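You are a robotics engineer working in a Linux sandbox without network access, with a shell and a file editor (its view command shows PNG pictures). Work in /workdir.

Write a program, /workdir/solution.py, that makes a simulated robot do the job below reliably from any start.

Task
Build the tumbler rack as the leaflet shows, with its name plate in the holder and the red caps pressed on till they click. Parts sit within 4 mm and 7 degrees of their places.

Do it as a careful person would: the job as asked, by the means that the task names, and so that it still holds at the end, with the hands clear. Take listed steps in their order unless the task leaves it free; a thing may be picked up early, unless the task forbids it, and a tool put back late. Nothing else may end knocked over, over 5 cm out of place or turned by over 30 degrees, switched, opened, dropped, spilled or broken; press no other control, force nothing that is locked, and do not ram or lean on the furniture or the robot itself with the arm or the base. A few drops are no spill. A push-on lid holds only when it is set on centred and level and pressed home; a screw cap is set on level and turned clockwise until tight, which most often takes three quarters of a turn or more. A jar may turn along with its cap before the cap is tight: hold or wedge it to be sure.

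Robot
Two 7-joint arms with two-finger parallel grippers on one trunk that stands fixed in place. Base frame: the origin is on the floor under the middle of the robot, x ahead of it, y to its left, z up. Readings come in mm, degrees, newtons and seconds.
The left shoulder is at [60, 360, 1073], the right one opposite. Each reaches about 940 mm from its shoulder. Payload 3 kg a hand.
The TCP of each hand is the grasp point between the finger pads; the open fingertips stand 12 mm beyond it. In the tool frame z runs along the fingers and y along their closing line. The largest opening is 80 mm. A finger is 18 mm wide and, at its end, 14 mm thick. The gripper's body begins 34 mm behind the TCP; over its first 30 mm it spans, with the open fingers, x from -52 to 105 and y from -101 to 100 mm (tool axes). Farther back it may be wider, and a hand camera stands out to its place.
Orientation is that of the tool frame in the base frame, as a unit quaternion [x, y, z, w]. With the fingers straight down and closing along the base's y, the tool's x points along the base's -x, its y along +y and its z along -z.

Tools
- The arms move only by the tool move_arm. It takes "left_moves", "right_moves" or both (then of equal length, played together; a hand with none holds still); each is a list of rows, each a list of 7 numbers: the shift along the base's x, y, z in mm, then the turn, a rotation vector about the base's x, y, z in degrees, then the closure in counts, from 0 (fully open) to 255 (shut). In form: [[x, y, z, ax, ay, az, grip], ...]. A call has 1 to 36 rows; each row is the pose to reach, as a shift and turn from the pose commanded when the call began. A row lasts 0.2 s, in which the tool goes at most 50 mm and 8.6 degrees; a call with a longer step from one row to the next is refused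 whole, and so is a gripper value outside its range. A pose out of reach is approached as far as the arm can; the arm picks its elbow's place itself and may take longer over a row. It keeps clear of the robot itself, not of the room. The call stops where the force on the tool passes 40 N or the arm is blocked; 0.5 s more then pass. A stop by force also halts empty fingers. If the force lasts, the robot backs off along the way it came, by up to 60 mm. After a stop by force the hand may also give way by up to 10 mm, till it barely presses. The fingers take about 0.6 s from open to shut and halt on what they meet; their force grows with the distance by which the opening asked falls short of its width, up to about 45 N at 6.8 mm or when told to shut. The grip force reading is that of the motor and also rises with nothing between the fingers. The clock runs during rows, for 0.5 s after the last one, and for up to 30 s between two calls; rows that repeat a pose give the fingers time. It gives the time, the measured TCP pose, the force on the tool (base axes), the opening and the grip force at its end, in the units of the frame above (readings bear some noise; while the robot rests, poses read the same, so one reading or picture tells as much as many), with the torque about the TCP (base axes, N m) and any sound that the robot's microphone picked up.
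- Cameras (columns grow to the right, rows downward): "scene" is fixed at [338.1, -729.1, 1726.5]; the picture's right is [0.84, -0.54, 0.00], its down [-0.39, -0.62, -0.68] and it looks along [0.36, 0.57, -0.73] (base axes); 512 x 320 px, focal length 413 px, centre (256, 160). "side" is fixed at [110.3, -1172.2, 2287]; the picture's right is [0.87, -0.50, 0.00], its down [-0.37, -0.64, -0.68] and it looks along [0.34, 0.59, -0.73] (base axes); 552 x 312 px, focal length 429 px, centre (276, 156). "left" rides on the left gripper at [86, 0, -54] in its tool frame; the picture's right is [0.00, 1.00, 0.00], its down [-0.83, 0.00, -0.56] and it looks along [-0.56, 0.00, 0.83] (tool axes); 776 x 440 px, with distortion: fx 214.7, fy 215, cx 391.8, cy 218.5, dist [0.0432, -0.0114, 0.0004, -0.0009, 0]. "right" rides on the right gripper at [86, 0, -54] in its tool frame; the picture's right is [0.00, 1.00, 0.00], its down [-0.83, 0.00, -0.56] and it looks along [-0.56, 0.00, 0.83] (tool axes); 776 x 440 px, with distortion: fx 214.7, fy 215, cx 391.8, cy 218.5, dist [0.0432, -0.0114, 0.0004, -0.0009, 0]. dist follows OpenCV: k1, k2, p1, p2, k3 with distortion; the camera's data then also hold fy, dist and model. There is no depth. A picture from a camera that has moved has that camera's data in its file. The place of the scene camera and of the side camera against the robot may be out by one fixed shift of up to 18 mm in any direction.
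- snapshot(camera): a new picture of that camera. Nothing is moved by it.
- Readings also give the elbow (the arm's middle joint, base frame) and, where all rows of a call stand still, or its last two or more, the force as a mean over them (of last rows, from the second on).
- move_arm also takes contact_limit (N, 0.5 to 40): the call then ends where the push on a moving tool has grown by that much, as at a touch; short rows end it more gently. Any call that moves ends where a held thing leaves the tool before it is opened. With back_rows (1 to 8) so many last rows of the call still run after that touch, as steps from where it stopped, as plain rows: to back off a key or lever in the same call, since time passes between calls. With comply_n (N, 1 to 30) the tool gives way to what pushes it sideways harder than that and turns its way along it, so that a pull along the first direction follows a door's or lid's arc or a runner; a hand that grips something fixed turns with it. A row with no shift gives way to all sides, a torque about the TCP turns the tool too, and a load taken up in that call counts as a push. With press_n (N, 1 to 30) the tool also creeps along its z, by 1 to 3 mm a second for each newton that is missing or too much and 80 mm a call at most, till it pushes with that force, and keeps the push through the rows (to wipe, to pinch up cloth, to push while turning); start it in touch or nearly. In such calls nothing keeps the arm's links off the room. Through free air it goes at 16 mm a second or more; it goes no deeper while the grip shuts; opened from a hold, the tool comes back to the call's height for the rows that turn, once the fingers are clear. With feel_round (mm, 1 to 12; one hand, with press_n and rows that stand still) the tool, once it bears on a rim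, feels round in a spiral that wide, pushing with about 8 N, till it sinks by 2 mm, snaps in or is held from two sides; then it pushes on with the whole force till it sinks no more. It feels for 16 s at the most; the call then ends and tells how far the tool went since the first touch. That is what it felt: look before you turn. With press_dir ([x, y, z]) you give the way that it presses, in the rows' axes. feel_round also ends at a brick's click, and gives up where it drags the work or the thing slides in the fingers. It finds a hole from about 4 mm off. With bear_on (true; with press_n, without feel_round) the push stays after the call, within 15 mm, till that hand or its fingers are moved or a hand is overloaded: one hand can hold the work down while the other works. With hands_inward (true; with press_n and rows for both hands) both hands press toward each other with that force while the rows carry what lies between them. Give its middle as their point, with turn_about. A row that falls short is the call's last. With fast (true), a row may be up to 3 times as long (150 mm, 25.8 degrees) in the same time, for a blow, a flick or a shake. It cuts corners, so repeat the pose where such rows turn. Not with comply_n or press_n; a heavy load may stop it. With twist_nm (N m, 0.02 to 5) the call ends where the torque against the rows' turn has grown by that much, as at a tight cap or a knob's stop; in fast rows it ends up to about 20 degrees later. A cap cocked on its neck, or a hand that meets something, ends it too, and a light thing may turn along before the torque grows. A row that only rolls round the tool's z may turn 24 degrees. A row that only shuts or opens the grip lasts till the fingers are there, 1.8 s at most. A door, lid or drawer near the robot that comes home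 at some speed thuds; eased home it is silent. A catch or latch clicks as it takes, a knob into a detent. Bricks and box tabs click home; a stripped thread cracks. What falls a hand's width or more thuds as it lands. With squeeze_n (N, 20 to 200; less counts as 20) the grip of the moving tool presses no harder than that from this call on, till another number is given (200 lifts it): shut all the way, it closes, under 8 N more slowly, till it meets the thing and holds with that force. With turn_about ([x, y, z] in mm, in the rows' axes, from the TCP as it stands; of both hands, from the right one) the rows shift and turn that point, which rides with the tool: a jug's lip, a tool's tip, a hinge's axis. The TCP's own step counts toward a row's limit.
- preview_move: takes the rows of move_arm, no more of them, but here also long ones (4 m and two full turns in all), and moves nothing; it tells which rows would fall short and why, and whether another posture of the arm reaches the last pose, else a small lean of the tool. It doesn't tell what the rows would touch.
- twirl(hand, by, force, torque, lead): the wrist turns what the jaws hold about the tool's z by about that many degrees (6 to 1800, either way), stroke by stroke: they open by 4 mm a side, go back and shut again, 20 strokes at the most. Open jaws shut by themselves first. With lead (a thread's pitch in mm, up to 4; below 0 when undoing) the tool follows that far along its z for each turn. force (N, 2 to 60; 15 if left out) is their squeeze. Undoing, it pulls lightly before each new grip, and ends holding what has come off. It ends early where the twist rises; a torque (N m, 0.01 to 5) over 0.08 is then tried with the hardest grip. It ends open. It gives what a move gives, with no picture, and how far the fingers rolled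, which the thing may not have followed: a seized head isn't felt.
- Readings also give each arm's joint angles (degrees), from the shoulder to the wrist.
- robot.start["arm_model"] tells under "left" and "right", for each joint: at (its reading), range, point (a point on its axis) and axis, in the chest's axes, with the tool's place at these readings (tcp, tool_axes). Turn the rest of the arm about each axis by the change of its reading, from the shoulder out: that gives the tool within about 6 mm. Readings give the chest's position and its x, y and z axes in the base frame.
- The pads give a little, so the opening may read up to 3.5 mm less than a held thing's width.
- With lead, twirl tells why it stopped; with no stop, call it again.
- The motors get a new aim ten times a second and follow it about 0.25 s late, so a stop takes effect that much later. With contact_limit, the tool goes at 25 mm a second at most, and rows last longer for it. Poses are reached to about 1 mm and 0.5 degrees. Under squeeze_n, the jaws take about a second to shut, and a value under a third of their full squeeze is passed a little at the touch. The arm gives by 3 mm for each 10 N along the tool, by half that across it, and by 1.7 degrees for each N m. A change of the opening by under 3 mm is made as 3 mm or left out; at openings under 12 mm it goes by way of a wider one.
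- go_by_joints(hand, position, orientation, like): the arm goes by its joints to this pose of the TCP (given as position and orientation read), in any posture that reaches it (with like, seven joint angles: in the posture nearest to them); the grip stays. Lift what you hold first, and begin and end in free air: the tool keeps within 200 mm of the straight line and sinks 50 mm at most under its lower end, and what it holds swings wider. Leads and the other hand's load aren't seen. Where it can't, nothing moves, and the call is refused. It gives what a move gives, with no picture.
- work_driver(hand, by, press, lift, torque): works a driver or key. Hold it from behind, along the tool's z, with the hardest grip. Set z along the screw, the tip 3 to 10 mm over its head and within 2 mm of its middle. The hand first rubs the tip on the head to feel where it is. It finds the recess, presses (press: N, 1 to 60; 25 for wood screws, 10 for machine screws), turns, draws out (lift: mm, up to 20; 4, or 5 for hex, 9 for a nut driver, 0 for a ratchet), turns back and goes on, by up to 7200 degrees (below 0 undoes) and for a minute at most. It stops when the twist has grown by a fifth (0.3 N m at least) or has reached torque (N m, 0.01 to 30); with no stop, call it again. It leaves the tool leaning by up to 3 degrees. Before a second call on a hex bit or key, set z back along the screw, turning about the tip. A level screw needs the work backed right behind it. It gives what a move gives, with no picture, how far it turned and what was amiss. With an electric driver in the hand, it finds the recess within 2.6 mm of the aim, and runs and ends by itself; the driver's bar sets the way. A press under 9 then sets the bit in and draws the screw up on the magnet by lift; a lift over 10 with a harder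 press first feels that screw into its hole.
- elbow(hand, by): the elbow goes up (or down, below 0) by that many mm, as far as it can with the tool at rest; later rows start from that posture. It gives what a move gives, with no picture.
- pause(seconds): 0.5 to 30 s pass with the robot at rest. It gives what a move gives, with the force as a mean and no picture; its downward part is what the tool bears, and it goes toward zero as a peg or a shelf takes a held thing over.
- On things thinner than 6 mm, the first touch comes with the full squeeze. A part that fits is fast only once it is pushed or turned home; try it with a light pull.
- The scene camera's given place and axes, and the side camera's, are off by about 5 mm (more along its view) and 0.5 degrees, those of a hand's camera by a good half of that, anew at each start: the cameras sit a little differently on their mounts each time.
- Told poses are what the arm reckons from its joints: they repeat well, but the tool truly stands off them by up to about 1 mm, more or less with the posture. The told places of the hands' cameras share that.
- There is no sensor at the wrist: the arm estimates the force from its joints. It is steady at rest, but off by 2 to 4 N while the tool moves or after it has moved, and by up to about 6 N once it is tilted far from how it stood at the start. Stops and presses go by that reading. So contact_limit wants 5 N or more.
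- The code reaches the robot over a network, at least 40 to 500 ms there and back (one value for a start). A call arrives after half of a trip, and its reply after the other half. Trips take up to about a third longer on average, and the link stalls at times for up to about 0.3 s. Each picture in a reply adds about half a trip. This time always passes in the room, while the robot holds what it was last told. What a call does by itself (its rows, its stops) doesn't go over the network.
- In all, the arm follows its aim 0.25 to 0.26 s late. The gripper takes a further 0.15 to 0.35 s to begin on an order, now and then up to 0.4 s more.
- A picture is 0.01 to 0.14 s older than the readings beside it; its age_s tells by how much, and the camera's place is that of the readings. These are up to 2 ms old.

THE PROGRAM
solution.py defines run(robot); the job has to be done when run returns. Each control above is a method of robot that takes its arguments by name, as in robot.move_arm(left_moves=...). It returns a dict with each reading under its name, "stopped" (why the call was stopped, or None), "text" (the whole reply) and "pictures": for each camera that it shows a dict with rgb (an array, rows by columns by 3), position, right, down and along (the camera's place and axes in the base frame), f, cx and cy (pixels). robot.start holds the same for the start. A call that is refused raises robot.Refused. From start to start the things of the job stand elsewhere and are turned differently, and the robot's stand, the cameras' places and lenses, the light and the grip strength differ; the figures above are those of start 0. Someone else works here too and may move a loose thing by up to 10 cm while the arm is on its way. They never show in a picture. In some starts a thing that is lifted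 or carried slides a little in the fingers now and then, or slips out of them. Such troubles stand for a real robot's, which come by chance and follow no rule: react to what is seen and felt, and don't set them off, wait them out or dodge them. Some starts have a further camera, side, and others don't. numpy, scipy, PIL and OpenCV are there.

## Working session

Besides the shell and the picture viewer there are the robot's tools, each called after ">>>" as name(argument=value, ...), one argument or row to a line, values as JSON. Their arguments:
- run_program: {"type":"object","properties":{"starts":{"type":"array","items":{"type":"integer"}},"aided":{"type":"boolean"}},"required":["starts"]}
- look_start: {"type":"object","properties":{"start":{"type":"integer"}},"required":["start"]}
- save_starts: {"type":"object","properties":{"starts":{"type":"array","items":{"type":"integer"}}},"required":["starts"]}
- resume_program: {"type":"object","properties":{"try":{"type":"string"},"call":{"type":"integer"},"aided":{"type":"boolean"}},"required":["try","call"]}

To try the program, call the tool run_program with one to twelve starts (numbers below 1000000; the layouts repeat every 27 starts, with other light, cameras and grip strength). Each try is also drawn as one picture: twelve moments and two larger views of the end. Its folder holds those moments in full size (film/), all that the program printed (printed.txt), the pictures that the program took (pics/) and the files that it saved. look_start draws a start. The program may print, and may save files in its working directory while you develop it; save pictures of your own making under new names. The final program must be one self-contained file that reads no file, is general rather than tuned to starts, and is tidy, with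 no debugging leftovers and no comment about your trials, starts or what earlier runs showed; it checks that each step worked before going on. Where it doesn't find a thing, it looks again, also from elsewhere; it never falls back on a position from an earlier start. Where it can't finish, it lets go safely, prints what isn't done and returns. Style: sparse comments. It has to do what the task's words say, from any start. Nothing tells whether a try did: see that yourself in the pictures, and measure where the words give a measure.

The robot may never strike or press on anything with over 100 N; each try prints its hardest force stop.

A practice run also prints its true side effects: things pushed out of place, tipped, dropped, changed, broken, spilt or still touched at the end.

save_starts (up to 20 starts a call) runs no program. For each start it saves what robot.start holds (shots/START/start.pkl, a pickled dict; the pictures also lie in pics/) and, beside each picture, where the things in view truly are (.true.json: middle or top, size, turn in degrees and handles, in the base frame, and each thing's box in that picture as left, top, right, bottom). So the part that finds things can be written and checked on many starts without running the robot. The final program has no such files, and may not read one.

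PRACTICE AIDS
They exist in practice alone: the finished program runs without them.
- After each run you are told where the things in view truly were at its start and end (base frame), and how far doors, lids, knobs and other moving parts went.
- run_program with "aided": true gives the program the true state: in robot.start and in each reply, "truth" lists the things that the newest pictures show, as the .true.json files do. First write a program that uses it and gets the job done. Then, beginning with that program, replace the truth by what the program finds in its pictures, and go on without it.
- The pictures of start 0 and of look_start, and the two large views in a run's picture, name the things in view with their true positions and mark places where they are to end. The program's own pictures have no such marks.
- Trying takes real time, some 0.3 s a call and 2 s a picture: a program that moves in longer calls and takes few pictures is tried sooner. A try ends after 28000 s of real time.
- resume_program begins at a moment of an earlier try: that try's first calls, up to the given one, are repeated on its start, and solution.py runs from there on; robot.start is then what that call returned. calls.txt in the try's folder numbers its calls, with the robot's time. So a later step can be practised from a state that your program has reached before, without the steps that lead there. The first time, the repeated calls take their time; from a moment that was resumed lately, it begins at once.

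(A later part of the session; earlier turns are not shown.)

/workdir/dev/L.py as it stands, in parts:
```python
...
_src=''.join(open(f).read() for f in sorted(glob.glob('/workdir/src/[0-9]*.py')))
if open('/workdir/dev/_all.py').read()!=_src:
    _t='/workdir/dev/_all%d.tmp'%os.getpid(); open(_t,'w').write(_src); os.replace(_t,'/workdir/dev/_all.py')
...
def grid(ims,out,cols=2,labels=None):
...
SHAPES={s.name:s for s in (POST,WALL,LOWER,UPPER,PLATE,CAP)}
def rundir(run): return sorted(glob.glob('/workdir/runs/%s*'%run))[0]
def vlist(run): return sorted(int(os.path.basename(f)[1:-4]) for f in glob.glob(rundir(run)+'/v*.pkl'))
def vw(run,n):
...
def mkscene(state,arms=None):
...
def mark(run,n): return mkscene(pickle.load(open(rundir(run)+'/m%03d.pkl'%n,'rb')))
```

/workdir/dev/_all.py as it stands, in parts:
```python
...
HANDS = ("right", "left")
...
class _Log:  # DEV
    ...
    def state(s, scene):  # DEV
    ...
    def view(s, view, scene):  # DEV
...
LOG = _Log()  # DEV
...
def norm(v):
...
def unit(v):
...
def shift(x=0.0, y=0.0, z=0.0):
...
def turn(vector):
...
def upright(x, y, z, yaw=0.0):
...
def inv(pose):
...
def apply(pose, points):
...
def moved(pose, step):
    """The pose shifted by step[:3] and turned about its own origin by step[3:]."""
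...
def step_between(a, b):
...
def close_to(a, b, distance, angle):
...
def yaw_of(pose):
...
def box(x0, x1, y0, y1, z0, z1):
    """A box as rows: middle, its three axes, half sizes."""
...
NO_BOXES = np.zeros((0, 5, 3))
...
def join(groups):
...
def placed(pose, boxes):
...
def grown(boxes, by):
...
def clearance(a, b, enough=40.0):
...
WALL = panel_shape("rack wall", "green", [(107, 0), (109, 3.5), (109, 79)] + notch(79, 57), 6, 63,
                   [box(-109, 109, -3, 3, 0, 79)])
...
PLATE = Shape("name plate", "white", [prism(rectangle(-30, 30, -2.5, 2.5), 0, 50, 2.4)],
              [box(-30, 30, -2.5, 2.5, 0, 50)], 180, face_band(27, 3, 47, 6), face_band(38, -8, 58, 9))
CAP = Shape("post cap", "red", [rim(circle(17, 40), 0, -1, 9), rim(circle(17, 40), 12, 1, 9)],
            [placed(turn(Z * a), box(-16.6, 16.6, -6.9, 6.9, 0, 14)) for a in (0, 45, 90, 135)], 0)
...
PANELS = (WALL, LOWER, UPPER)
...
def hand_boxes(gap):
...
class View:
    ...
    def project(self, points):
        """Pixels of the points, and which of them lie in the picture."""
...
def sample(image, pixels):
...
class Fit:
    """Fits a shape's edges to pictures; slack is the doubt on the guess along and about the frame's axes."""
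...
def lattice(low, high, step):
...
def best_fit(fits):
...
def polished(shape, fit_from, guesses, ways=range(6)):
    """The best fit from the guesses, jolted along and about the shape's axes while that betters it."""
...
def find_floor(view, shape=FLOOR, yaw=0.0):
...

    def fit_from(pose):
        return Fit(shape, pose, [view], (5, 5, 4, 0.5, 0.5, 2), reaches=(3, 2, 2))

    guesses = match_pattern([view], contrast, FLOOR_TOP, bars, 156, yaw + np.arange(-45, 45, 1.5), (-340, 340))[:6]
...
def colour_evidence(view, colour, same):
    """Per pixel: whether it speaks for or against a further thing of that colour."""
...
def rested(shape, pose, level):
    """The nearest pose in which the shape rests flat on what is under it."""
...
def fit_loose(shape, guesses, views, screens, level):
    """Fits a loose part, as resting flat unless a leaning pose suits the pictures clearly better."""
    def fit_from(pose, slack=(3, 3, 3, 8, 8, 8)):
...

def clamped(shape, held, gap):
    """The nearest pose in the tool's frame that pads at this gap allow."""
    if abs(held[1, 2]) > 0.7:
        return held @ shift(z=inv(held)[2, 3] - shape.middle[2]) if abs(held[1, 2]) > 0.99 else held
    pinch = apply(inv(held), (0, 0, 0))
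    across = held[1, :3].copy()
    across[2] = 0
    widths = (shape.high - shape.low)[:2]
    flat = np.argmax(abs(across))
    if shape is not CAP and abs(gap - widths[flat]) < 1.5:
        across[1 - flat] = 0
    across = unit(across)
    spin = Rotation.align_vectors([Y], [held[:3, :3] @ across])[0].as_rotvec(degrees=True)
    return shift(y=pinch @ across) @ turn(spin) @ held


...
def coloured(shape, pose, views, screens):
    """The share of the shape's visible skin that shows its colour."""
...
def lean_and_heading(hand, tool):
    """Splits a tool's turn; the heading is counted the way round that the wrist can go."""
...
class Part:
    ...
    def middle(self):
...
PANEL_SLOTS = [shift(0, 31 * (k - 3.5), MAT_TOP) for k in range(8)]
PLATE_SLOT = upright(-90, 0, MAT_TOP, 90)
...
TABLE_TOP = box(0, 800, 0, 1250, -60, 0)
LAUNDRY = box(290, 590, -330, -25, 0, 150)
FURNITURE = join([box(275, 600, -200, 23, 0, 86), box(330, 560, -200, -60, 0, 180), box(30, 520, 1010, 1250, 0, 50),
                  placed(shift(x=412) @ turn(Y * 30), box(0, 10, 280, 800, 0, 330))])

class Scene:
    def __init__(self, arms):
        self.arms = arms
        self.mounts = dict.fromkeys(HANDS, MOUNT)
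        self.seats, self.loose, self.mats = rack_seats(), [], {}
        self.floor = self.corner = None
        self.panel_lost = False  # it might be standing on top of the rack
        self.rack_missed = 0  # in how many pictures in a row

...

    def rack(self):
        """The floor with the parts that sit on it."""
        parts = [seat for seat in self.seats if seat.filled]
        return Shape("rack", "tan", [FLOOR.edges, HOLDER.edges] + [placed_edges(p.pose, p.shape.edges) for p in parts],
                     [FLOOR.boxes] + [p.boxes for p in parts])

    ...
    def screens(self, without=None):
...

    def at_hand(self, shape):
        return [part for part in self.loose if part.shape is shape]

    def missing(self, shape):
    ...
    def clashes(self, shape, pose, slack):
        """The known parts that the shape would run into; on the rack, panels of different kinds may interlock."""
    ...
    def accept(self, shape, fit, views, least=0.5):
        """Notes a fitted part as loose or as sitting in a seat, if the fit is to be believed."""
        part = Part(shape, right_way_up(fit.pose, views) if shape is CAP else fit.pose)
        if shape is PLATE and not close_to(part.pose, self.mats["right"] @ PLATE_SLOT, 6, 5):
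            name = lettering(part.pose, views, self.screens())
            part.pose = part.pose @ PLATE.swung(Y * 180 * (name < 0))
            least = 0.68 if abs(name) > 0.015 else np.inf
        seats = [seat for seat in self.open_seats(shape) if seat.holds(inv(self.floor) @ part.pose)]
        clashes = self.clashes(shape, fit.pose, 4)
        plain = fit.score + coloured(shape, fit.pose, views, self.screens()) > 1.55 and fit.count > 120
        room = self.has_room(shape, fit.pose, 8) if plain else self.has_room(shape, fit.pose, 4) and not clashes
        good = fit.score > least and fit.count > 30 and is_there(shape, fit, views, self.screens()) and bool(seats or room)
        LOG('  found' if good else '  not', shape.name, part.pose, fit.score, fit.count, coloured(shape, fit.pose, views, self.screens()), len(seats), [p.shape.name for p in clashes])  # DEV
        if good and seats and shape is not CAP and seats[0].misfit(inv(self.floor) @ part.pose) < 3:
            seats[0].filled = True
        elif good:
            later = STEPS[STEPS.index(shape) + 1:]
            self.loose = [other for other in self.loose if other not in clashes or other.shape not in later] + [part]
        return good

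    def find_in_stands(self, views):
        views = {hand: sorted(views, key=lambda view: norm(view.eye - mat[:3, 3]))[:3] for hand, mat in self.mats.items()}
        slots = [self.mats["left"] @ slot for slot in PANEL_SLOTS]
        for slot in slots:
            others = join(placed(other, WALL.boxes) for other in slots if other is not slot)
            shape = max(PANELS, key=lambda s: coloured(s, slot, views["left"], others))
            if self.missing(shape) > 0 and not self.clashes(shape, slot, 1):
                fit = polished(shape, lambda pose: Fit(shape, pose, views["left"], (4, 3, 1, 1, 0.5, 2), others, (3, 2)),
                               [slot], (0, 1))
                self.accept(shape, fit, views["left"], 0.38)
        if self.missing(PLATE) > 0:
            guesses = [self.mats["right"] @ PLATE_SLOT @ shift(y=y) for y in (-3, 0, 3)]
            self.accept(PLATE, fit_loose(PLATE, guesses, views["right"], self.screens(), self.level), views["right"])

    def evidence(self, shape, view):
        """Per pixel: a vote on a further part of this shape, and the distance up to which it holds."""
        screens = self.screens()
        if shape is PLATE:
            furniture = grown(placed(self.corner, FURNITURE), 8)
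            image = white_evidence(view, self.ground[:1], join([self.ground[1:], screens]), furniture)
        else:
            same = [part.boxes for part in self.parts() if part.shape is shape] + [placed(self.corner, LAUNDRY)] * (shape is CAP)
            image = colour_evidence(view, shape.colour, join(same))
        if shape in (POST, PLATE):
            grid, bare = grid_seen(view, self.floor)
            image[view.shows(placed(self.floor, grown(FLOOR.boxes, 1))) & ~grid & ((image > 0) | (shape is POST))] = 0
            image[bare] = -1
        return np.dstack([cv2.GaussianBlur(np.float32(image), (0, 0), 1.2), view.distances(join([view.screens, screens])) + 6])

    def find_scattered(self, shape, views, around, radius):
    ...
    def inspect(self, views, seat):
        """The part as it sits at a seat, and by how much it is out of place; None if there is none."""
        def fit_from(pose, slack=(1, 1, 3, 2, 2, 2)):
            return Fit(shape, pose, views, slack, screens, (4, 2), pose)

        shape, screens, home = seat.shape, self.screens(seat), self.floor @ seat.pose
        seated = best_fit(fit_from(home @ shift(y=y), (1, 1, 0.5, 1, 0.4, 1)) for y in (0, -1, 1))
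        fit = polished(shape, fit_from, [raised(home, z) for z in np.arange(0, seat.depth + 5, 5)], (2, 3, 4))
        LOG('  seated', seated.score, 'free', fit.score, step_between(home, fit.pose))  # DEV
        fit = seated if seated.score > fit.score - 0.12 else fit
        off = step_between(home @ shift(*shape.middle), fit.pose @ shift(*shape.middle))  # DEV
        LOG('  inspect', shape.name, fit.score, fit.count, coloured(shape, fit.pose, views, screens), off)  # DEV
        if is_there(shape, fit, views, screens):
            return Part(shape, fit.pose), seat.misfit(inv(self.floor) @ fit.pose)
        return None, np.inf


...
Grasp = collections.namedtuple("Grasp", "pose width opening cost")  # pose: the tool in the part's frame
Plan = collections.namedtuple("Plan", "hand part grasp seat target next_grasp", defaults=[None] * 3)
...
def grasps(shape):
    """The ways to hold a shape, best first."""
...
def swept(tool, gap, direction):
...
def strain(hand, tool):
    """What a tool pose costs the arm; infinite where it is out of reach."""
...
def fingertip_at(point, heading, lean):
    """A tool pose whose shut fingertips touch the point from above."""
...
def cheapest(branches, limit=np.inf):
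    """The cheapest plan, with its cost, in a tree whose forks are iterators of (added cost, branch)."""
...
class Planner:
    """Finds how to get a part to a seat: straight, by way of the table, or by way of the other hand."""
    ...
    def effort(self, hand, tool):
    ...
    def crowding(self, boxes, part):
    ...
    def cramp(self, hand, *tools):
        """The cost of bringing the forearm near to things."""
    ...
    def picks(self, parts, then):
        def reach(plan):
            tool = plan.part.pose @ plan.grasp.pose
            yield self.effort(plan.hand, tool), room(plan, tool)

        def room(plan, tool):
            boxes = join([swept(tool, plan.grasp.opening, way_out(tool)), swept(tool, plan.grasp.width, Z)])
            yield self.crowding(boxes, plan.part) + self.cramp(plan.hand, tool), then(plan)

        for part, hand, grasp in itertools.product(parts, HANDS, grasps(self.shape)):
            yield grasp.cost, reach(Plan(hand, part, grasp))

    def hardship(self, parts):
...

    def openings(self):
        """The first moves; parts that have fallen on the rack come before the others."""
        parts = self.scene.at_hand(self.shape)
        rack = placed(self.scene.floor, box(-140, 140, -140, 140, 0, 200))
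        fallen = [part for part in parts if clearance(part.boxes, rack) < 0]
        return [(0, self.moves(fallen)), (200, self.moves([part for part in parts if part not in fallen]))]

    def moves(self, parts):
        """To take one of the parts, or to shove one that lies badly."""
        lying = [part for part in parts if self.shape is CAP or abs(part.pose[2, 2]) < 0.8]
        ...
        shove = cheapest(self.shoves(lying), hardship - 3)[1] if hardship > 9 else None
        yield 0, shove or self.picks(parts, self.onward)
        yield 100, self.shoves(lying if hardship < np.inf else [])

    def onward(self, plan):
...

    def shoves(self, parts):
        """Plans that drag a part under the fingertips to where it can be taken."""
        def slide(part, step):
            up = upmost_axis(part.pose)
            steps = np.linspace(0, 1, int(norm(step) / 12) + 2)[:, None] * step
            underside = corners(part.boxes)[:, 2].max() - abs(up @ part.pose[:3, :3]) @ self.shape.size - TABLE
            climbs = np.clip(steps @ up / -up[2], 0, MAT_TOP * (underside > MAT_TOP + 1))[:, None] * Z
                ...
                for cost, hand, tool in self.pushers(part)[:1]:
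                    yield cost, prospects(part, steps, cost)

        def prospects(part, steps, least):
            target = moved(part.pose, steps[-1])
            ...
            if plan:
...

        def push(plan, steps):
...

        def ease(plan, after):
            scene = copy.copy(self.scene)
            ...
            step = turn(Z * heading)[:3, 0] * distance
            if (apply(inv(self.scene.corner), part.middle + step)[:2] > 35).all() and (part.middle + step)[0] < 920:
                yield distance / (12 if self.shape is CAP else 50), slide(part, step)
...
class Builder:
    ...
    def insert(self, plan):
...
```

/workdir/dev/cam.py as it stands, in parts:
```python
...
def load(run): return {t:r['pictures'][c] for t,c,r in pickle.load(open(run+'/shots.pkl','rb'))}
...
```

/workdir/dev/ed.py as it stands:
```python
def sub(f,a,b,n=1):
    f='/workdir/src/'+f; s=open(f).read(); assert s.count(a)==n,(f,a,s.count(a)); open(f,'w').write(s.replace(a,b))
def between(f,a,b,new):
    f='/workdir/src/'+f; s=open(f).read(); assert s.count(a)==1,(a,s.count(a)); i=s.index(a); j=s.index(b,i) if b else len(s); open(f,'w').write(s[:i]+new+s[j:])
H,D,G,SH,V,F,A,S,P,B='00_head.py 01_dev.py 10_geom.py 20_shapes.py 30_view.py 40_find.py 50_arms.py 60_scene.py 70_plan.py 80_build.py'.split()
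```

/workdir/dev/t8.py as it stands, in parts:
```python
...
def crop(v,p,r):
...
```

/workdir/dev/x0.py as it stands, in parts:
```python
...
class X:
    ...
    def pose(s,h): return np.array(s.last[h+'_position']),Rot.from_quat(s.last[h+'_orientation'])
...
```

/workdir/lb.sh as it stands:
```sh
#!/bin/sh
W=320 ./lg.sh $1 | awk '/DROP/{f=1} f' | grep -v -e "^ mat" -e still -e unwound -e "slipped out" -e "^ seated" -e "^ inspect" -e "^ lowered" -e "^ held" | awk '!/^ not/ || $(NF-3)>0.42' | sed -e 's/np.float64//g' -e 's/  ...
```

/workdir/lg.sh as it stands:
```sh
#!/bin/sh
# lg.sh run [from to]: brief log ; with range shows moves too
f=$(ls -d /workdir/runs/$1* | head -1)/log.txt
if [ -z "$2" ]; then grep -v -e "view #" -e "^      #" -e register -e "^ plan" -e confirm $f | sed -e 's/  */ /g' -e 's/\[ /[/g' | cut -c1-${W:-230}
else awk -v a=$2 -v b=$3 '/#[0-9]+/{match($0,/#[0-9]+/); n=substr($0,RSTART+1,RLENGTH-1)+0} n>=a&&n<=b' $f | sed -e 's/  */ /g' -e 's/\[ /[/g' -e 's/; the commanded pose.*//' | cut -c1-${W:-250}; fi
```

```bash
cd /workdir; cat > /tmp/e5.py <<'EOF'
import sys; sys.path.insert(0,'/workdir/dev')
from ed import *
between(S,'    def find_in_stands(self, views):','    def evidence(self','''    def find_in_stands(self, views):
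        """Looks for the panels in their comb, and for the plate in its stand and in its holder."""
        def nearest(pose):
            return sorted(views, key=lambda view: norm(view.eye - pose[:3, 3]))[:3]

        slots, near = [self.mats["left"] @ slot for slot in PANEL_SLOTS], nearest(self.mats["left"])
        for slot in slots:
            others = join(placed(other, WALL.boxes) for other in slots if other is not slot)
            shape = max(PANELS, key=lambda s: coloured(s, slot, near, others))
            if self.missing(shape) > 0 and not self.clashes(shape, slot, 1):
                fit = polished(shape, lambda pose: Fit(shape, pose, near, (4, 3, 1, 1, 0.5, 2), others, (3, 2)), [slot], (0, 1))
                self.accept(shape, fit, near, 0.38)
        stand, holder = self.plate_slots()
        if self.missing(PLATE) > 0:
            guesses = [stand @ shift(y=y) for y in (-3, 0, 3)]
            self.accept(PLATE, fit_loose(PLATE, guesses, nearest(stand), self.screens(), self.level), nearest(stand))
        if self.missing(PLATE) > 0:
            self.accept(PLATE, fit_seated(PLATE, holder, nearest(holder), self.screens()), nearest(holder), 0.7)

''')
sub(S,'''        if shape is PLATE and not close_to(part.pose, self.mats["right"] @ PLATE_SLOT, 6, 5):''','''        if shape is PLATE and not any(close_to(part.pose, slot, 6, 5) for slot in self.plate_slots()):''')
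sub(S,'''    def at_hand(self, shape):''','''    def plate_slots(self):
        return self.mats["right"] @ PLATE_SLOT, self.floor @ self.seats[0].pose

    def at_hand(self, shape):''')
sub(S,'''        def fit_from(pose, slack=(1, 1, 3, 2, 2, 2)):
            return Fit(shape, pose, views, slack, screens, (4, 2), pose)
''','''        def fit_from(pose):
            return Fit(shape, pose, views, (1, 1, 3, 2, 2, 2), screens, (4, 2), pose)
''')
sub(S,'''        seated = best_fit(fit_from(home @ shift(y=y), (1, 1, 0.5, 1, 0.4, 1)) for y in (0, -1, 1))
''','''        seated = fit_seated(shape, home, views, screens)
''')
sub(F,'''def clamped(shape, held, gap):''','''def fit_seated(shape, home, views, screens):
    return best_fit(Fit(shape, home @ shift(y=y), views, (1, 1, 0.5, 1, 0.4, 1), screens, (4, 2), home) for y in (0, -1, 1))


def clamped(shape, held, gap):''')
EOF
python3 /tmp/e5.py; cd dev; cat > t52.py <<'EOF'
from L import *
LOG.file=sys.stdout
for run,first in (('029_start7',58),('029_start20',33),('029_start3',33),('028_start16',35)):
    ns=[n for n in vlist(run) if n>=first][:3]; vs=[vw(run,n) for n in ns]; sc=mkscene(vs[-1].state); sc.find_in_stands(vs); print(run,sc.seats[0].filled)
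EOF
python3 t52.py; cat t47.py; python3 t47.py "[('029_start5',(739,174,790),170,346,3),('029_start10',(744,337,790),170,245,3)]"
```

```text
  ink [0.   0.02]
  not name plate [ 657.57 -294.72  797.11] yaw -80.4 tilt 155.3 0.34 304 0.50 0 []
  found name plate [531.6   14.01 746.12] yaw 90.1 tilt 0.6 0.90 195 0.50 1 ['rack floor']
029_start7 True
  ink [0. 0.]
  not name plate [ 690.05 -237.11  753.79] yaw 94.0 tilt 31.5 0.42 313 0.50 0 []
  found name plate [560.47  38.89 746.14] yaw 92.1 tilt 0.4 0.84 220 0.50 1 ['rack floor']
029_start20 True
  ink [0.   1.17]
  not name plate [ 663.25 -292.69  799.03] yaw -89.4 tilt 162.2 0.35 391 0.50 0 []
  found name plate [562.99  -2.   745.93] yaw 92.2 tilt 0.5 0.90 224 0.50 1 ['rack floor']
029_start3 True
  ink [0. 0.]
  not name plate [ 690.82 -296.71  752.43] yaw 80.3 tilt 36.9 0.47 216 0.50 0 []
  not name plate [560.68   4.66 746.  ] yaw 88.7 tilt 0.4 0.54 218 0.50 1 ['rack floor']
028_start16 False
from L import *
ims=[];lab=[]
for run,pt,R,first,k in eval(sys.argv[1]):
    pt=np.array(pt,float)
    for n in [n for n in vlist(run) if n>=first][:k]:
        v=vw(run,n); (u,w),ok=v.project(pt); r=min(R*215/norm(v.eye-pt)*1.3,220)
        ims.append(Image.fromarray(v.picture['rgb']).crop([int(u-r),int(w-r),int(u+r),int(w+r)]).resize((330,330),Image.BICUBIC).rotate(180)); lab.append('%s %d'%(run[-7:],n))
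grid(ims,'/workdir/v/a.png',4,lab)
```

View /workdir/v/a.png

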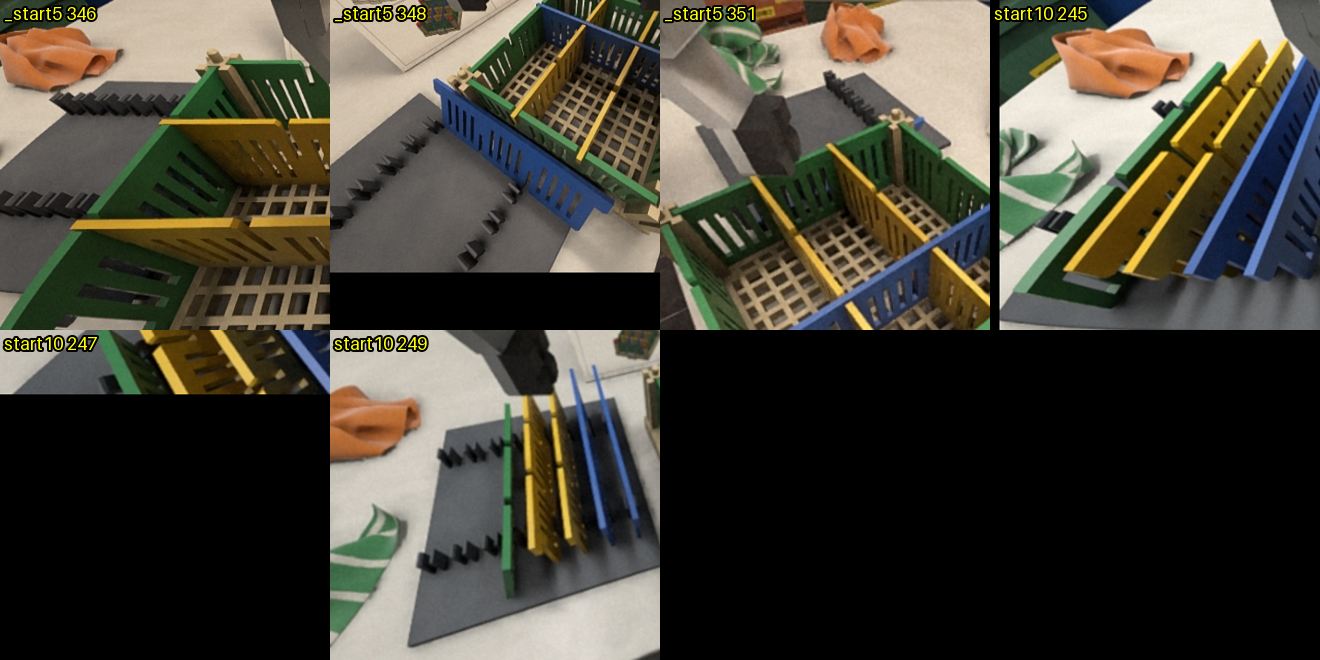

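```bash
cd /workdir; cat > /tmp/e6.py <<'EOF'
import sys; sys.path.insert(0,'/workdir/dev')
from ed import *
sub(P,'''        yield 0, shove or self.picks(parts, self.onward)
''','''        yield 0, shove or self.picks(parts, self.onward)
        yield 40, self.rightings([part for part in parts if part.shape.period == 180 and abs(part.pose[2, 2]) > 0.6])
''')
sub(P,'''        """To take one of the parts, or to shove one that lies badly."""''','''        """To take one of the parts, or to shove one that lies or leans badly."""''')
sub(P,'''    def shoves(self, parts):''','''    def push(self, hand, part, tool, step):
        """The plan, if there is room for it, that draws a part along under shut fingertips."""
        tools = [moved(tool, by) for by in np.linspace(0, step, int(norm(step) / 12) + 2)]
        if strain(hand, tools[-1]) < np.inf:
            boxes = join(placed(tool, hand_boxes(0)) for tool in tools)
            yield (self.crowding(boxes, part) + self.cramp(hand, *tools) / 3,
                   Plan(hand, part, Grasp(inv(part.pose) @ tool, 0, 0, 0), target=moved(part.pose, step)))

    def rightings(self, parts):
        """Plans that draw the top edge of a flat part away from what it leans on."""
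        size = self.shape.size
        for part, share, hand, heading, lean, aside in itertools.product(
                parts, (0, -0.1, 0.1, -0.3, 0.3), HANDS, range(0, 360, 90), range(-45, 46, 15), (2, 4, 6)):
            face = part.pose[:3, 1] * np.copysign(1, part.pose[2, 1])
            away = unit(face * (1, 1, 0))
            top = apply(part.pose, self.shape.middle + size * (share, *np.copysign(0.5, part.pose[2, 1:3])))
            tool = fingertip_at(top + aside * away, yaw_of(part.pose) + heading, lean * away)
            if self.scene.is_safe(part.middle + away * size[2]) and self.crowding(swept(tool, 0, Z), part) < np.inf:
                yield (self.effort(hand, tool) + 8 * abs(share) + abs(lean) / 20 + aside / 2,
                       self.push(hand, part, tool, away * size[2] * (face[2] + 0.25)))

    def shoves(self, parts):''')
between(P,'''        def prospects(part, steps, least):''','''        def ease(plan, after):''','''        def prospects(part, step, least):
            target = moved(part.pose, step)
            flat = rested(self.shape, target, self.scene.level)
            after = Part(self.shape, flat if clearance(placed(flat, self.shape.boxes), self.solid) > -2 else target)
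            cost, plan = cheapest((cost, self.push(hand, part, tool, step)) for cost, hand, tool in self.pushers(part)[:150])
            if plan:
                yield cost - least, ease(plan, after)

''')
sub(P,"yield cost, prospects(part, steps, cost)","yield cost, prospects(part, step, cost)")
sub(P,"            steps = np.linspace(0, 1, int(norm(step) / 12) + 2)[:, None] * step\n","            steps = np.linspace(0, step, int(norm(step) / 12) + 2)\n")
sub(P,'''            if (apply(inv(self.scene.corner), part.middle + step)[:2] > 35).all() and (part.middle + step)[0] < 920:''','''            if self.scene.is_safe(part.middle + step):''')
sub(S,'''    def rack(self):''','''    def is_safe(self, point):
        """Whether a part lying there is well on the table and within reach."""
        return (apply(inv(self.corner), point)[:2] > 35).all() and point[0] < 920

    def rack(self):''')
sub(P,'''        for part, hand, grasp in itertools.product(parts, HANDS, grasps(self.shape)):
            yield grasp.cost, reach(Plan(hand, part, grasp))
''','''        for part, hand, grasp in itertools.product(parts, HANDS, grasps(self.shape)):
            yield grasp.cost, reach(Plan(hand, part, grasp))
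''')
between(P,'''    def openings(self):''','''    def moves(self, parts):''','''    def openings(self):
        """The first moves; parts that have fallen on the rack or on other parts come before the rest."""
        scene, parts = self.scene, self.scene.at_hand(self.shape)
        rack = placed(scene.floor, box(-140, 140, -140, 140, 0, 200))
        fallen = [part for part in parts if clearance(part.boxes, join(
            [rack] + [placed(shift(z=25), other.boxes) for other in scene.loose if other is not part])) < -1]
        return [(0, self.moves(fallen)), (200, self.moves([part for part in parts if part not in fallen]))]

''')
EOF
python3 /tmp/e6.py; cd dev; cat > t53.py <<'EOF'
# seek + plan from logged views
from L import *
for run,name,first,k,at in eval(sys.argv[1]):
    sh=SHAPES[name]; ns=[n for n in vlist(run) if n>=first][:k]; vs=[vw(run,n) for n in ns]; sc=mkscene(vs[-1].state); LOG.file=open('/tmp/l%d.txt'%os.getpid(),'w'); t=time.time()
    sc.find_in_stands(vs); sc.find_scattered(sh,vs,np.array(at),{3:230,5:330,8:500,14:1200}[k])
    print(run,first,k,'%.0fs'%(time.time()-t),sc.missing(sh),' | '.join(l.strip()[:120] for l in open(LOG.file.name) if 'found' in l or len(sys.argv)>2),flush=True)
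    t=time.time(); cost,p=cheapest(Planner(sc,sh,{h:[] for h in HANDS}).openings())
    print('    plan %.1f'%cost,p and (p.hand,p.part.middle.round(),'seat' if p.seat else 'HAND' if p.next_grasp else 'spot' if p.grasp.width else 'shove',p.grasp.pose[:3,3],p.grasp.width,lean_and_heading(p.hand,p.part.pose@p.grasp.pose),step_between(p.part.pose,p.target)[:3]),'%.0fs'%(time.time()-t),flush=True)
EOF
python3 t53.py "[('029_start5','upper divider',346,3,(739,174)),('029_start10','rack wall',245,3,(744,337))]"; python3 t47.py "[('029_start3',(796,547,746),170,344,12)]"; W2=150 ../lb.sh 029_start3 2>/dev/null | tail -5; cd ..; W2=170 ./lb.sh 029_start3 | awk '$1>=250' | head -40
```

```text
029_start5 346 3 5s 0 found upper divider [738.92 173.82 748.79] yaw -177.5 tilt 27.2 0.91 291 0.98 0 []
    plan 41.4 ('left', array([740., 156., 783.]), 'shove', array([-0.03, -9.9 , 88.02]), 0, array([  0. ,  -0. ,   0. , -87.5]), array([-2.48, 55.11,  0.  ])) 1s
029_start10 245 3 8s 1 
    plan inf None 0s
 DROP ('name plate', 1) 0 [562.3 -2. 776.2] yaw 92.1 tilt 0.1
265 PLAN rack wall left 211.54 from [767.3 451. 748.8] yaw 0.1 tilt 0.2 seat grasp [57.8 0. 76. ] ((6.0), 16) [0. 0. -0. 0.] [-0. 0. 0. -178.] 35.21 46.72
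287 PLAN rack wall left 221.52 from [761.7 357.9 830.5] yaw -30.6 tilt 89.4 to [663.3 25.4 923.2] yaw -135.8 tilt 47.2 HANDOVER grasp [-18. 0.7 39.5] ((79.0), (87.0)) [0.
287 SETBACK the rack wall is no longer where it was 
292  not rack wall [774.3 457.5 749. ] yaw 0.0 tilt 0.4 0.22 556 0.14 0 []
292  not rack wall [613.3 557. 740. ] yaw 162.2 tilt 0.0 0.26 186 0.85 0 []
292  not rack wall [732.9 502. 818.9] yaw 179.6 tilt 179.1 0.27 686 0.40 0 []
292  not rack wall [767.9 395.7 748.2] yaw -0.1 tilt 1.3 0.24 468 0.12 0 []
292  not rack wall [765.3 450.9 748.3] yaw -1.0 tilt 0.5 0.21 317 0.21 0 []
292  not rack wall [566.6 521.7 906.8] yaw -177.3 tilt 122.2 0.38 109 0.55 0 []
292  not rack wall [767.9 395.7 748.2] yaw -0.1 tilt 1.3 0.24 468 0.12 0 []
292  not rack wall [765.3 450.9 748.3] yaw -1.0 tilt 0.5 0.21 317 0.21 0 []
292  not rack wall [671. 598.9 882.4] yaw -119.6 tilt 15.9 0.30 160 0.80 0 []
292  not rack wall [581.5 575.1 818.7] yaw 165.0 tilt 179.8 0.33 143 0.64 0 []
292  not rack wall [767.9 395.7 748.2] yaw -0.1 tilt 1.3 0.24 468 0.12 0 []
292  not rack wall [765.3 450.9 748.3] yaw -1.0 tilt 0.5 0.21 317 0.21 0 []
292  not rack wall [664.7 564.7 945.9] yaw 76.6 tilt 77.3 0.39 104 0.76 0 []
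292  not rack wall [677.1 582.1 818.4] yaw 56.9 tilt 179.9 0.22 742 0.56 0 []
292 PLAN rack wall left 200.93 from [767.3 419.8 748.8] yaw 0.0 tilt 0.1 seat grasp [0. 0. 69.] ((6.0), 16) [0. 0. -0. 0.] [0. -0. 0. 2.] 95.28 122.55
343  not rack wall [766. 388.3 747.9] yaw 1.0 tilt 0.1 0.12 187 0.00 0 []
343  not rack wall [761. 419.1 747.8] yaw 0.0 tilt 0.2 0.32 171 0.00 0 []
343  not rack wall [771.2 442.2 747.7] yaw -0.6 tilt 0.5 0.39 140 0.31 0 []
343  not rack wall [766. 388.3 747.9] yaw 1.0 tilt 0.1 0.12 187 0.00 0 []
343  not rack wall [761. 419.1 747.8] yaw 0.0 tilt 0.2 0.32 171 0.00 0 []
343  not rack wall [771.2 442.2 747.7] yaw -0.6 tilt 0.5 0.39 140 0.31 0 []
343  not rack wall [640.9 463.1 831.9] yaw -131.6 tilt 76.5 0.40 464 0.83 0 []
343  not rack wall [653.7 386.2 905.6] yaw -150.5 tilt 116.5 0.40 310 0.87 0 []
343  not rack wall [771.3 356.9 747.4] yaw 0.2 tilt 1.2 0.16 434 0.00 0 []
343  not rack wall [765.8 389.1 748.1] yaw 0.3 tilt 0.1 0.12 193 0.00 0 []
343  not rack wall [764.9 413.4 747.9] yaw -0.0 tilt 0.3 0.35 134 0.00 0 []
343  not rack wall [766.2 456.7 748.1] yaw -0.0 tilt 0.1 0.33 162 0.33 0 []
343  not rack wall [698.9 617.8 739.4] yaw -97.5 tilt 0.2 0.31 392 0.76 0 []
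343  not rack wall [768.7 384.9 747.2] yaw 0.4 tilt 0.7 0.15 429 0.00 0 []
343  not rack wall [773.5 412.6 748.1] yaw -0.1 tilt 0.2 0.23 367 0.00 0 []
343  not rack wall [766.1 455.8 748.3] yaw 0.2 tilt 0.1 0.23 296 0.17 0 []
343  not rack wall [570.4 614.7 871.3] yaw 8.5 tilt 81.0 0.27 126 0.67 0 []
343  not rack wall [590.1 527.6 739.9] yaw -158.8 tilt 0.0 0.21 561 0.24 0 []
343 SETBACK no way is found to bring the next rack wall to its place 
373  not rack wall [761.9 387.8 747.8] yaw 0.0 tilt 0.4 0.14 198 0.00 0 []
373  not rack wall [768.9 426.7 748.3] yaw -0.5 tilt 0.4 0.31 197 0.00 0 []
```

View /workdir/v/a.png

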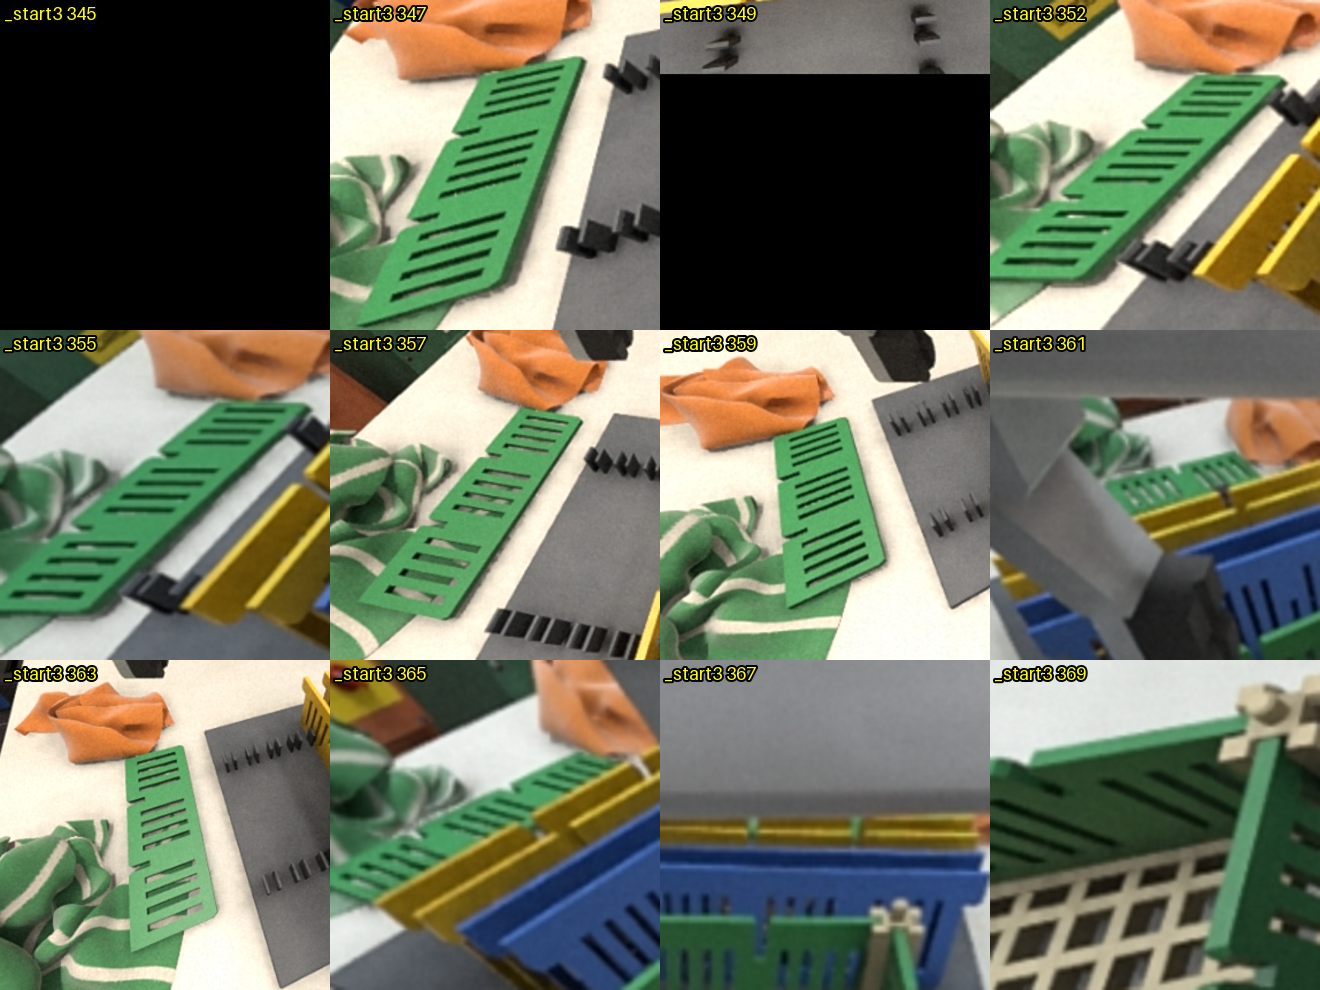

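```bash
cd /workdir/dev; cat > t54.py <<'EOF'
from L import *
ims=[];lab=[]
for run in ('029_start3','029_start10','029_start5','028_start8','028_start14','028_start18'):
    best=[]
    for n in vlist(run):
        d=pickle.load(open(rundir(run)+'/v%03d.pkl'%n,'rb'))
        if d['state']['corner'] is None or d['hand']!='left': continue
        c=d['state']['corner']; p=apply(c,(230,1080,0)); to=p-d['camera'][:3,3]
        best.append((-unit(to)@d['camera'][:3,2]+unit(to)[2],n))
    n=sorted(best)[0][1]; v=vw(run,n); c=v.state['corner']
    pts=apply(c,lattice((-20,880,0),(580,1280,0),1.0)[::-1,::-1,0]); px,ok=v.project(pts)
    im=Image.fromarray(np.uint8(sample(v.rgb,px)*ok[...,None])); d=ImageDraw.Draw(im)
    for x in range(0,600,100): d.line([0,580-x,400,580-x],fill=(255,0,255)); d.text((0,580-x),str(x),fill=(255,0,255))
    for y in range(900,1300,100): d.line([1280-y,0,1280-y,600],fill=(255,0,255)); d.text((1280-y,585),str(y),fill=(255,0,255))
    ims.append(im); lab.append('%s %s'%(run,apply(inv(c),v.eye).round())); print(run,c[:2,3],apply(inv(c),v.state['mats']['left'][:3,3]))
grid(ims,'../v/a.png',3,lab)
EOF
python3 t54.py
```

```text
029_start3 [ 544.   -496.66] [223.32 839.24   0.04]
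029_start10 [ 544.   -547.22] [225.88 847.38  -0.02]
029_start5 [ 544.   -548.12] [236.78 842.49  -0.  ]
028_start8 [ 544.   -547.68] [220.88 846.73   0.01]
028_start14 [ 542.   -497.83] [233.39 850.93   0.05]
028_start18 [ 544.   -548.38] [236.67 854.17   0.01]
```

View /workdir/v/a.png

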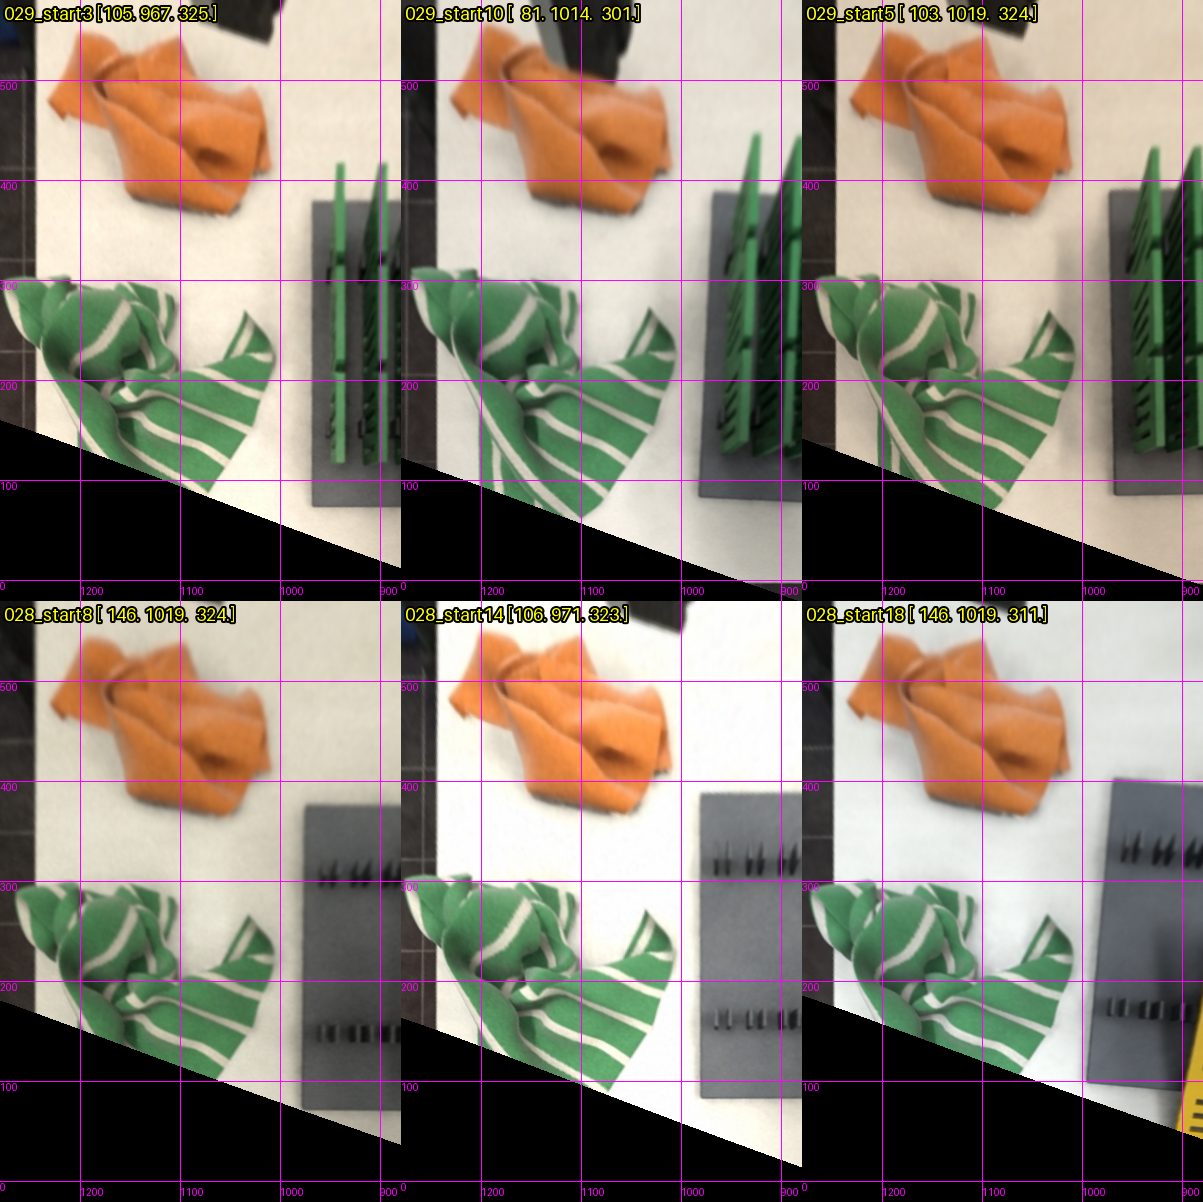

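```bash
cd /workdir; cat > /tmp/e7.py <<'EOF'
import sys; sys.path.insert(0,'/workdir/dev')
from ed import *
between(S,'LAUNDRY = box','class Scene:','''FURNITURE = join([box(275, 600, -200, 23, 0, 86), box(330, 560, -200, -60, 0, 180), box(368, 520, 1010, 1250, 0, 50),
                  box(40, 285, 1108, 1250, 0, 60), placed(shift(x=412) @ turn(Y * 30), box(0, 10, 280, 800, 0, 330))])
LAUNDRY = {"red": box(290, 590, -330, -25, 0, 150), "green": join([box(60, 270, 1005, 1108, 0, 4), FURNITURE[3:4]])}


''')
sub(S,"furniture = grown(placed(self.corner, FURNITURE), 8)",'furniture = grown(placed(self.corner, join([FURNITURE, LAUNDRY["green"]])), 8)')
sub(S,'''            same = [part.boxes for part in self.parts() if part.shape is shape] + [placed(self.corner, LAUNDRY)] * (shape is CAP)
            image = colour_evidence(view, shape.colour, join(same))''','''            laundry = placed(self.corner, LAUNDRY.get(shape.colour, NO_BOXES))
            image = colour_evidence(view, shape.colour, join([laundry] + [p.boxes for p in self.parts() if p.shape is shape]))''')
EOF
python3 /tmp/e7.py; cd dev; python3 -c "import L"; (python3 t53.py "[('029_start10','rack wall',246,3,(744,337)),('029_start10','rack wall',246,5,(744,337)),('029_start10','rack wall',246,8,(744,337))]" > /tmp/o1 & python3 t53.py "[('029_start3','rack wall',344,3,(762,400)),('029_start3','rack wall',344,5,(762,400)),('029_start3','rack wall',344,8,(762,400))]" > /tmp/o2; wait); cat /tmp/o1 /tmp/o2; python3 -c "
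from L import *
LOG.file=sys.stdout
sc=mark('029_start3',265); print([(p.shape.name,p.middle.round()) for p in sc.loose if p.shape is WALL])
cost,p=cheapest(Planner(sc,WALL,{h:[] for h in HANDS}).openings()); print(cost,p.part.middle,p.grasp.width)"
```

```text
029_start10 246 3 9s 0 found rack wall [743.95 336.59 749.5 ] yaw 177.3 tilt 21.6 0.79 467 0.93 0 []
    plan 241.4 ('left', array([743., 322., 786.]), 'shove', array([ 0.  , -9.39, 89.7 ]), 0, array([ -0.  ,   0.  ,   0.  , -92.68]), array([ 2.3 , 48.82,  0.  ])) 2s
029_start10 246 5 1s 0 found rack wall [755.76 300.86 747.15] yaw -2.7 tilt 4.7 0.63 309 0.90 0 []
    plan 248.5 ('left', array([756., 304., 787.]), 'shove', array([65.45, -6.  , 91.09]), 0, array([ 0.  , -0.  ,  0.  , -2.69]), array([ -1.24, -26.19,   0.  ])) 2s
029_start10 246 8 1s 0 found rack wall [752.53 300.97 746.4 ] yaw -2.7 tilt 4.7 0.75 372 0.99 0 []
    plan inf None 2s
029_start3 344 3 5s 1 
    plan inf None 0s
029_start3 344 5 8s 0 found rack wall [796.01 509.93 744.15] yaw 178.8 tilt 89.6 0.80 801 0.96 0 []
    plan 200.0 ('left', array([797., 549., 744.]), 'shove', array([ 0.26, 15.3 , 39.62]), 0, array([ -0.,  -0.,   0., -60.]), array([  5.18, -19.32,   0.  ])) 11s
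029_start3 344 8 11s 0 found rack wall [795.02 507.65 745.52] yaw -0.9 tilt 89.7 0.80 1377 0.96 0 []
    plan 200.0 ('left', array([796., 547., 746.]), 'shove', array([ -0.31, -15.3 ,  39.57]), 0, array([ -0.,  -0.,   0., -60.]), array([-10.  , -17.32,   0.  ])) 11s
[('rack wall', array([767., 420., 788.])), ('rack wall', array([767., 451., 788.])), ('rack wall', array([782., 392., 831.]))]
21.790261451598713 [781.79 391.91 830.88] 79.0
```

```bash
cd /workdir; W2=190 ./lb.sh 029_start10 | awk '$1>=230' | grep -v " not " | head -20; cd dev; python3 - <<'EOF'
from L import *
run='029_start10'; ns=[n for n in vlist(run) if n>=246][:8]; print(ns)
A=upright(743.95,336.59,749.5,177.3)@turn(X*-21.6)
ims=[]
for n in ns:
    v=vw(run,n); pt=np.array([750,310,790.]); (u,w),ok=v.project(pt); r=min(150*215/norm(v.eye-pt)*1.3,220)
    ims.append(Image.fromarray(v.picture['rgb']).crop([int(u-r),int(w-r),int(u+r),int(w+r)]).resize((380,380),Image.BICUBIC).rotate(180))
grid(ims,'../v/a.png',4,ns); print([(a,p[:3,3]) for a,p in v.state['loose'] if 'div' in a], v.state['mats']['left'][:3,3], vw(run,ns[0]).state['mats']['left'][:3,3])
EOF
```

```text
 DROP ('corner post', 4) 4 [800.4 -103.8 785. ] yaw 9.6 tilt 0.6
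245 SETBACK no way is found to bring the next rack wall to its place 
245  found rack wall [744. 336.6 749.5] yaw 177.3 tilt 21.6 0.79 467 0.93 0 []
245 SETBACK no way is found to bring the next rack wall to its place 
251  found rack wall [744.2 336.8 749.2] yaw 177.3 tilt 21.7 0.74 507 0.83 0 []
251 SETBACK no way is found to bring the next rack wall to its place 
257  found rack wall [775. 300.7 745.4] yaw -2.7 tilt 4.0 0.48 312 0.78 0 []
257 SETBACK no way is found to bring the next rack wall to its place 
[247, 249, 251, 253, 255, 257, 259, 261]
[('upper divider', array([765.37, 190.96, 747.89])), ('upper divider', array([766.74, 222.11, 747.88])), ('lower divider', array([768.21, 252.93, 747.98])), ('lower divider', array([769.5 , 284.08, 748.01]))] [769.88 300.15 739.98] [769.88 300.15 739.98]
```

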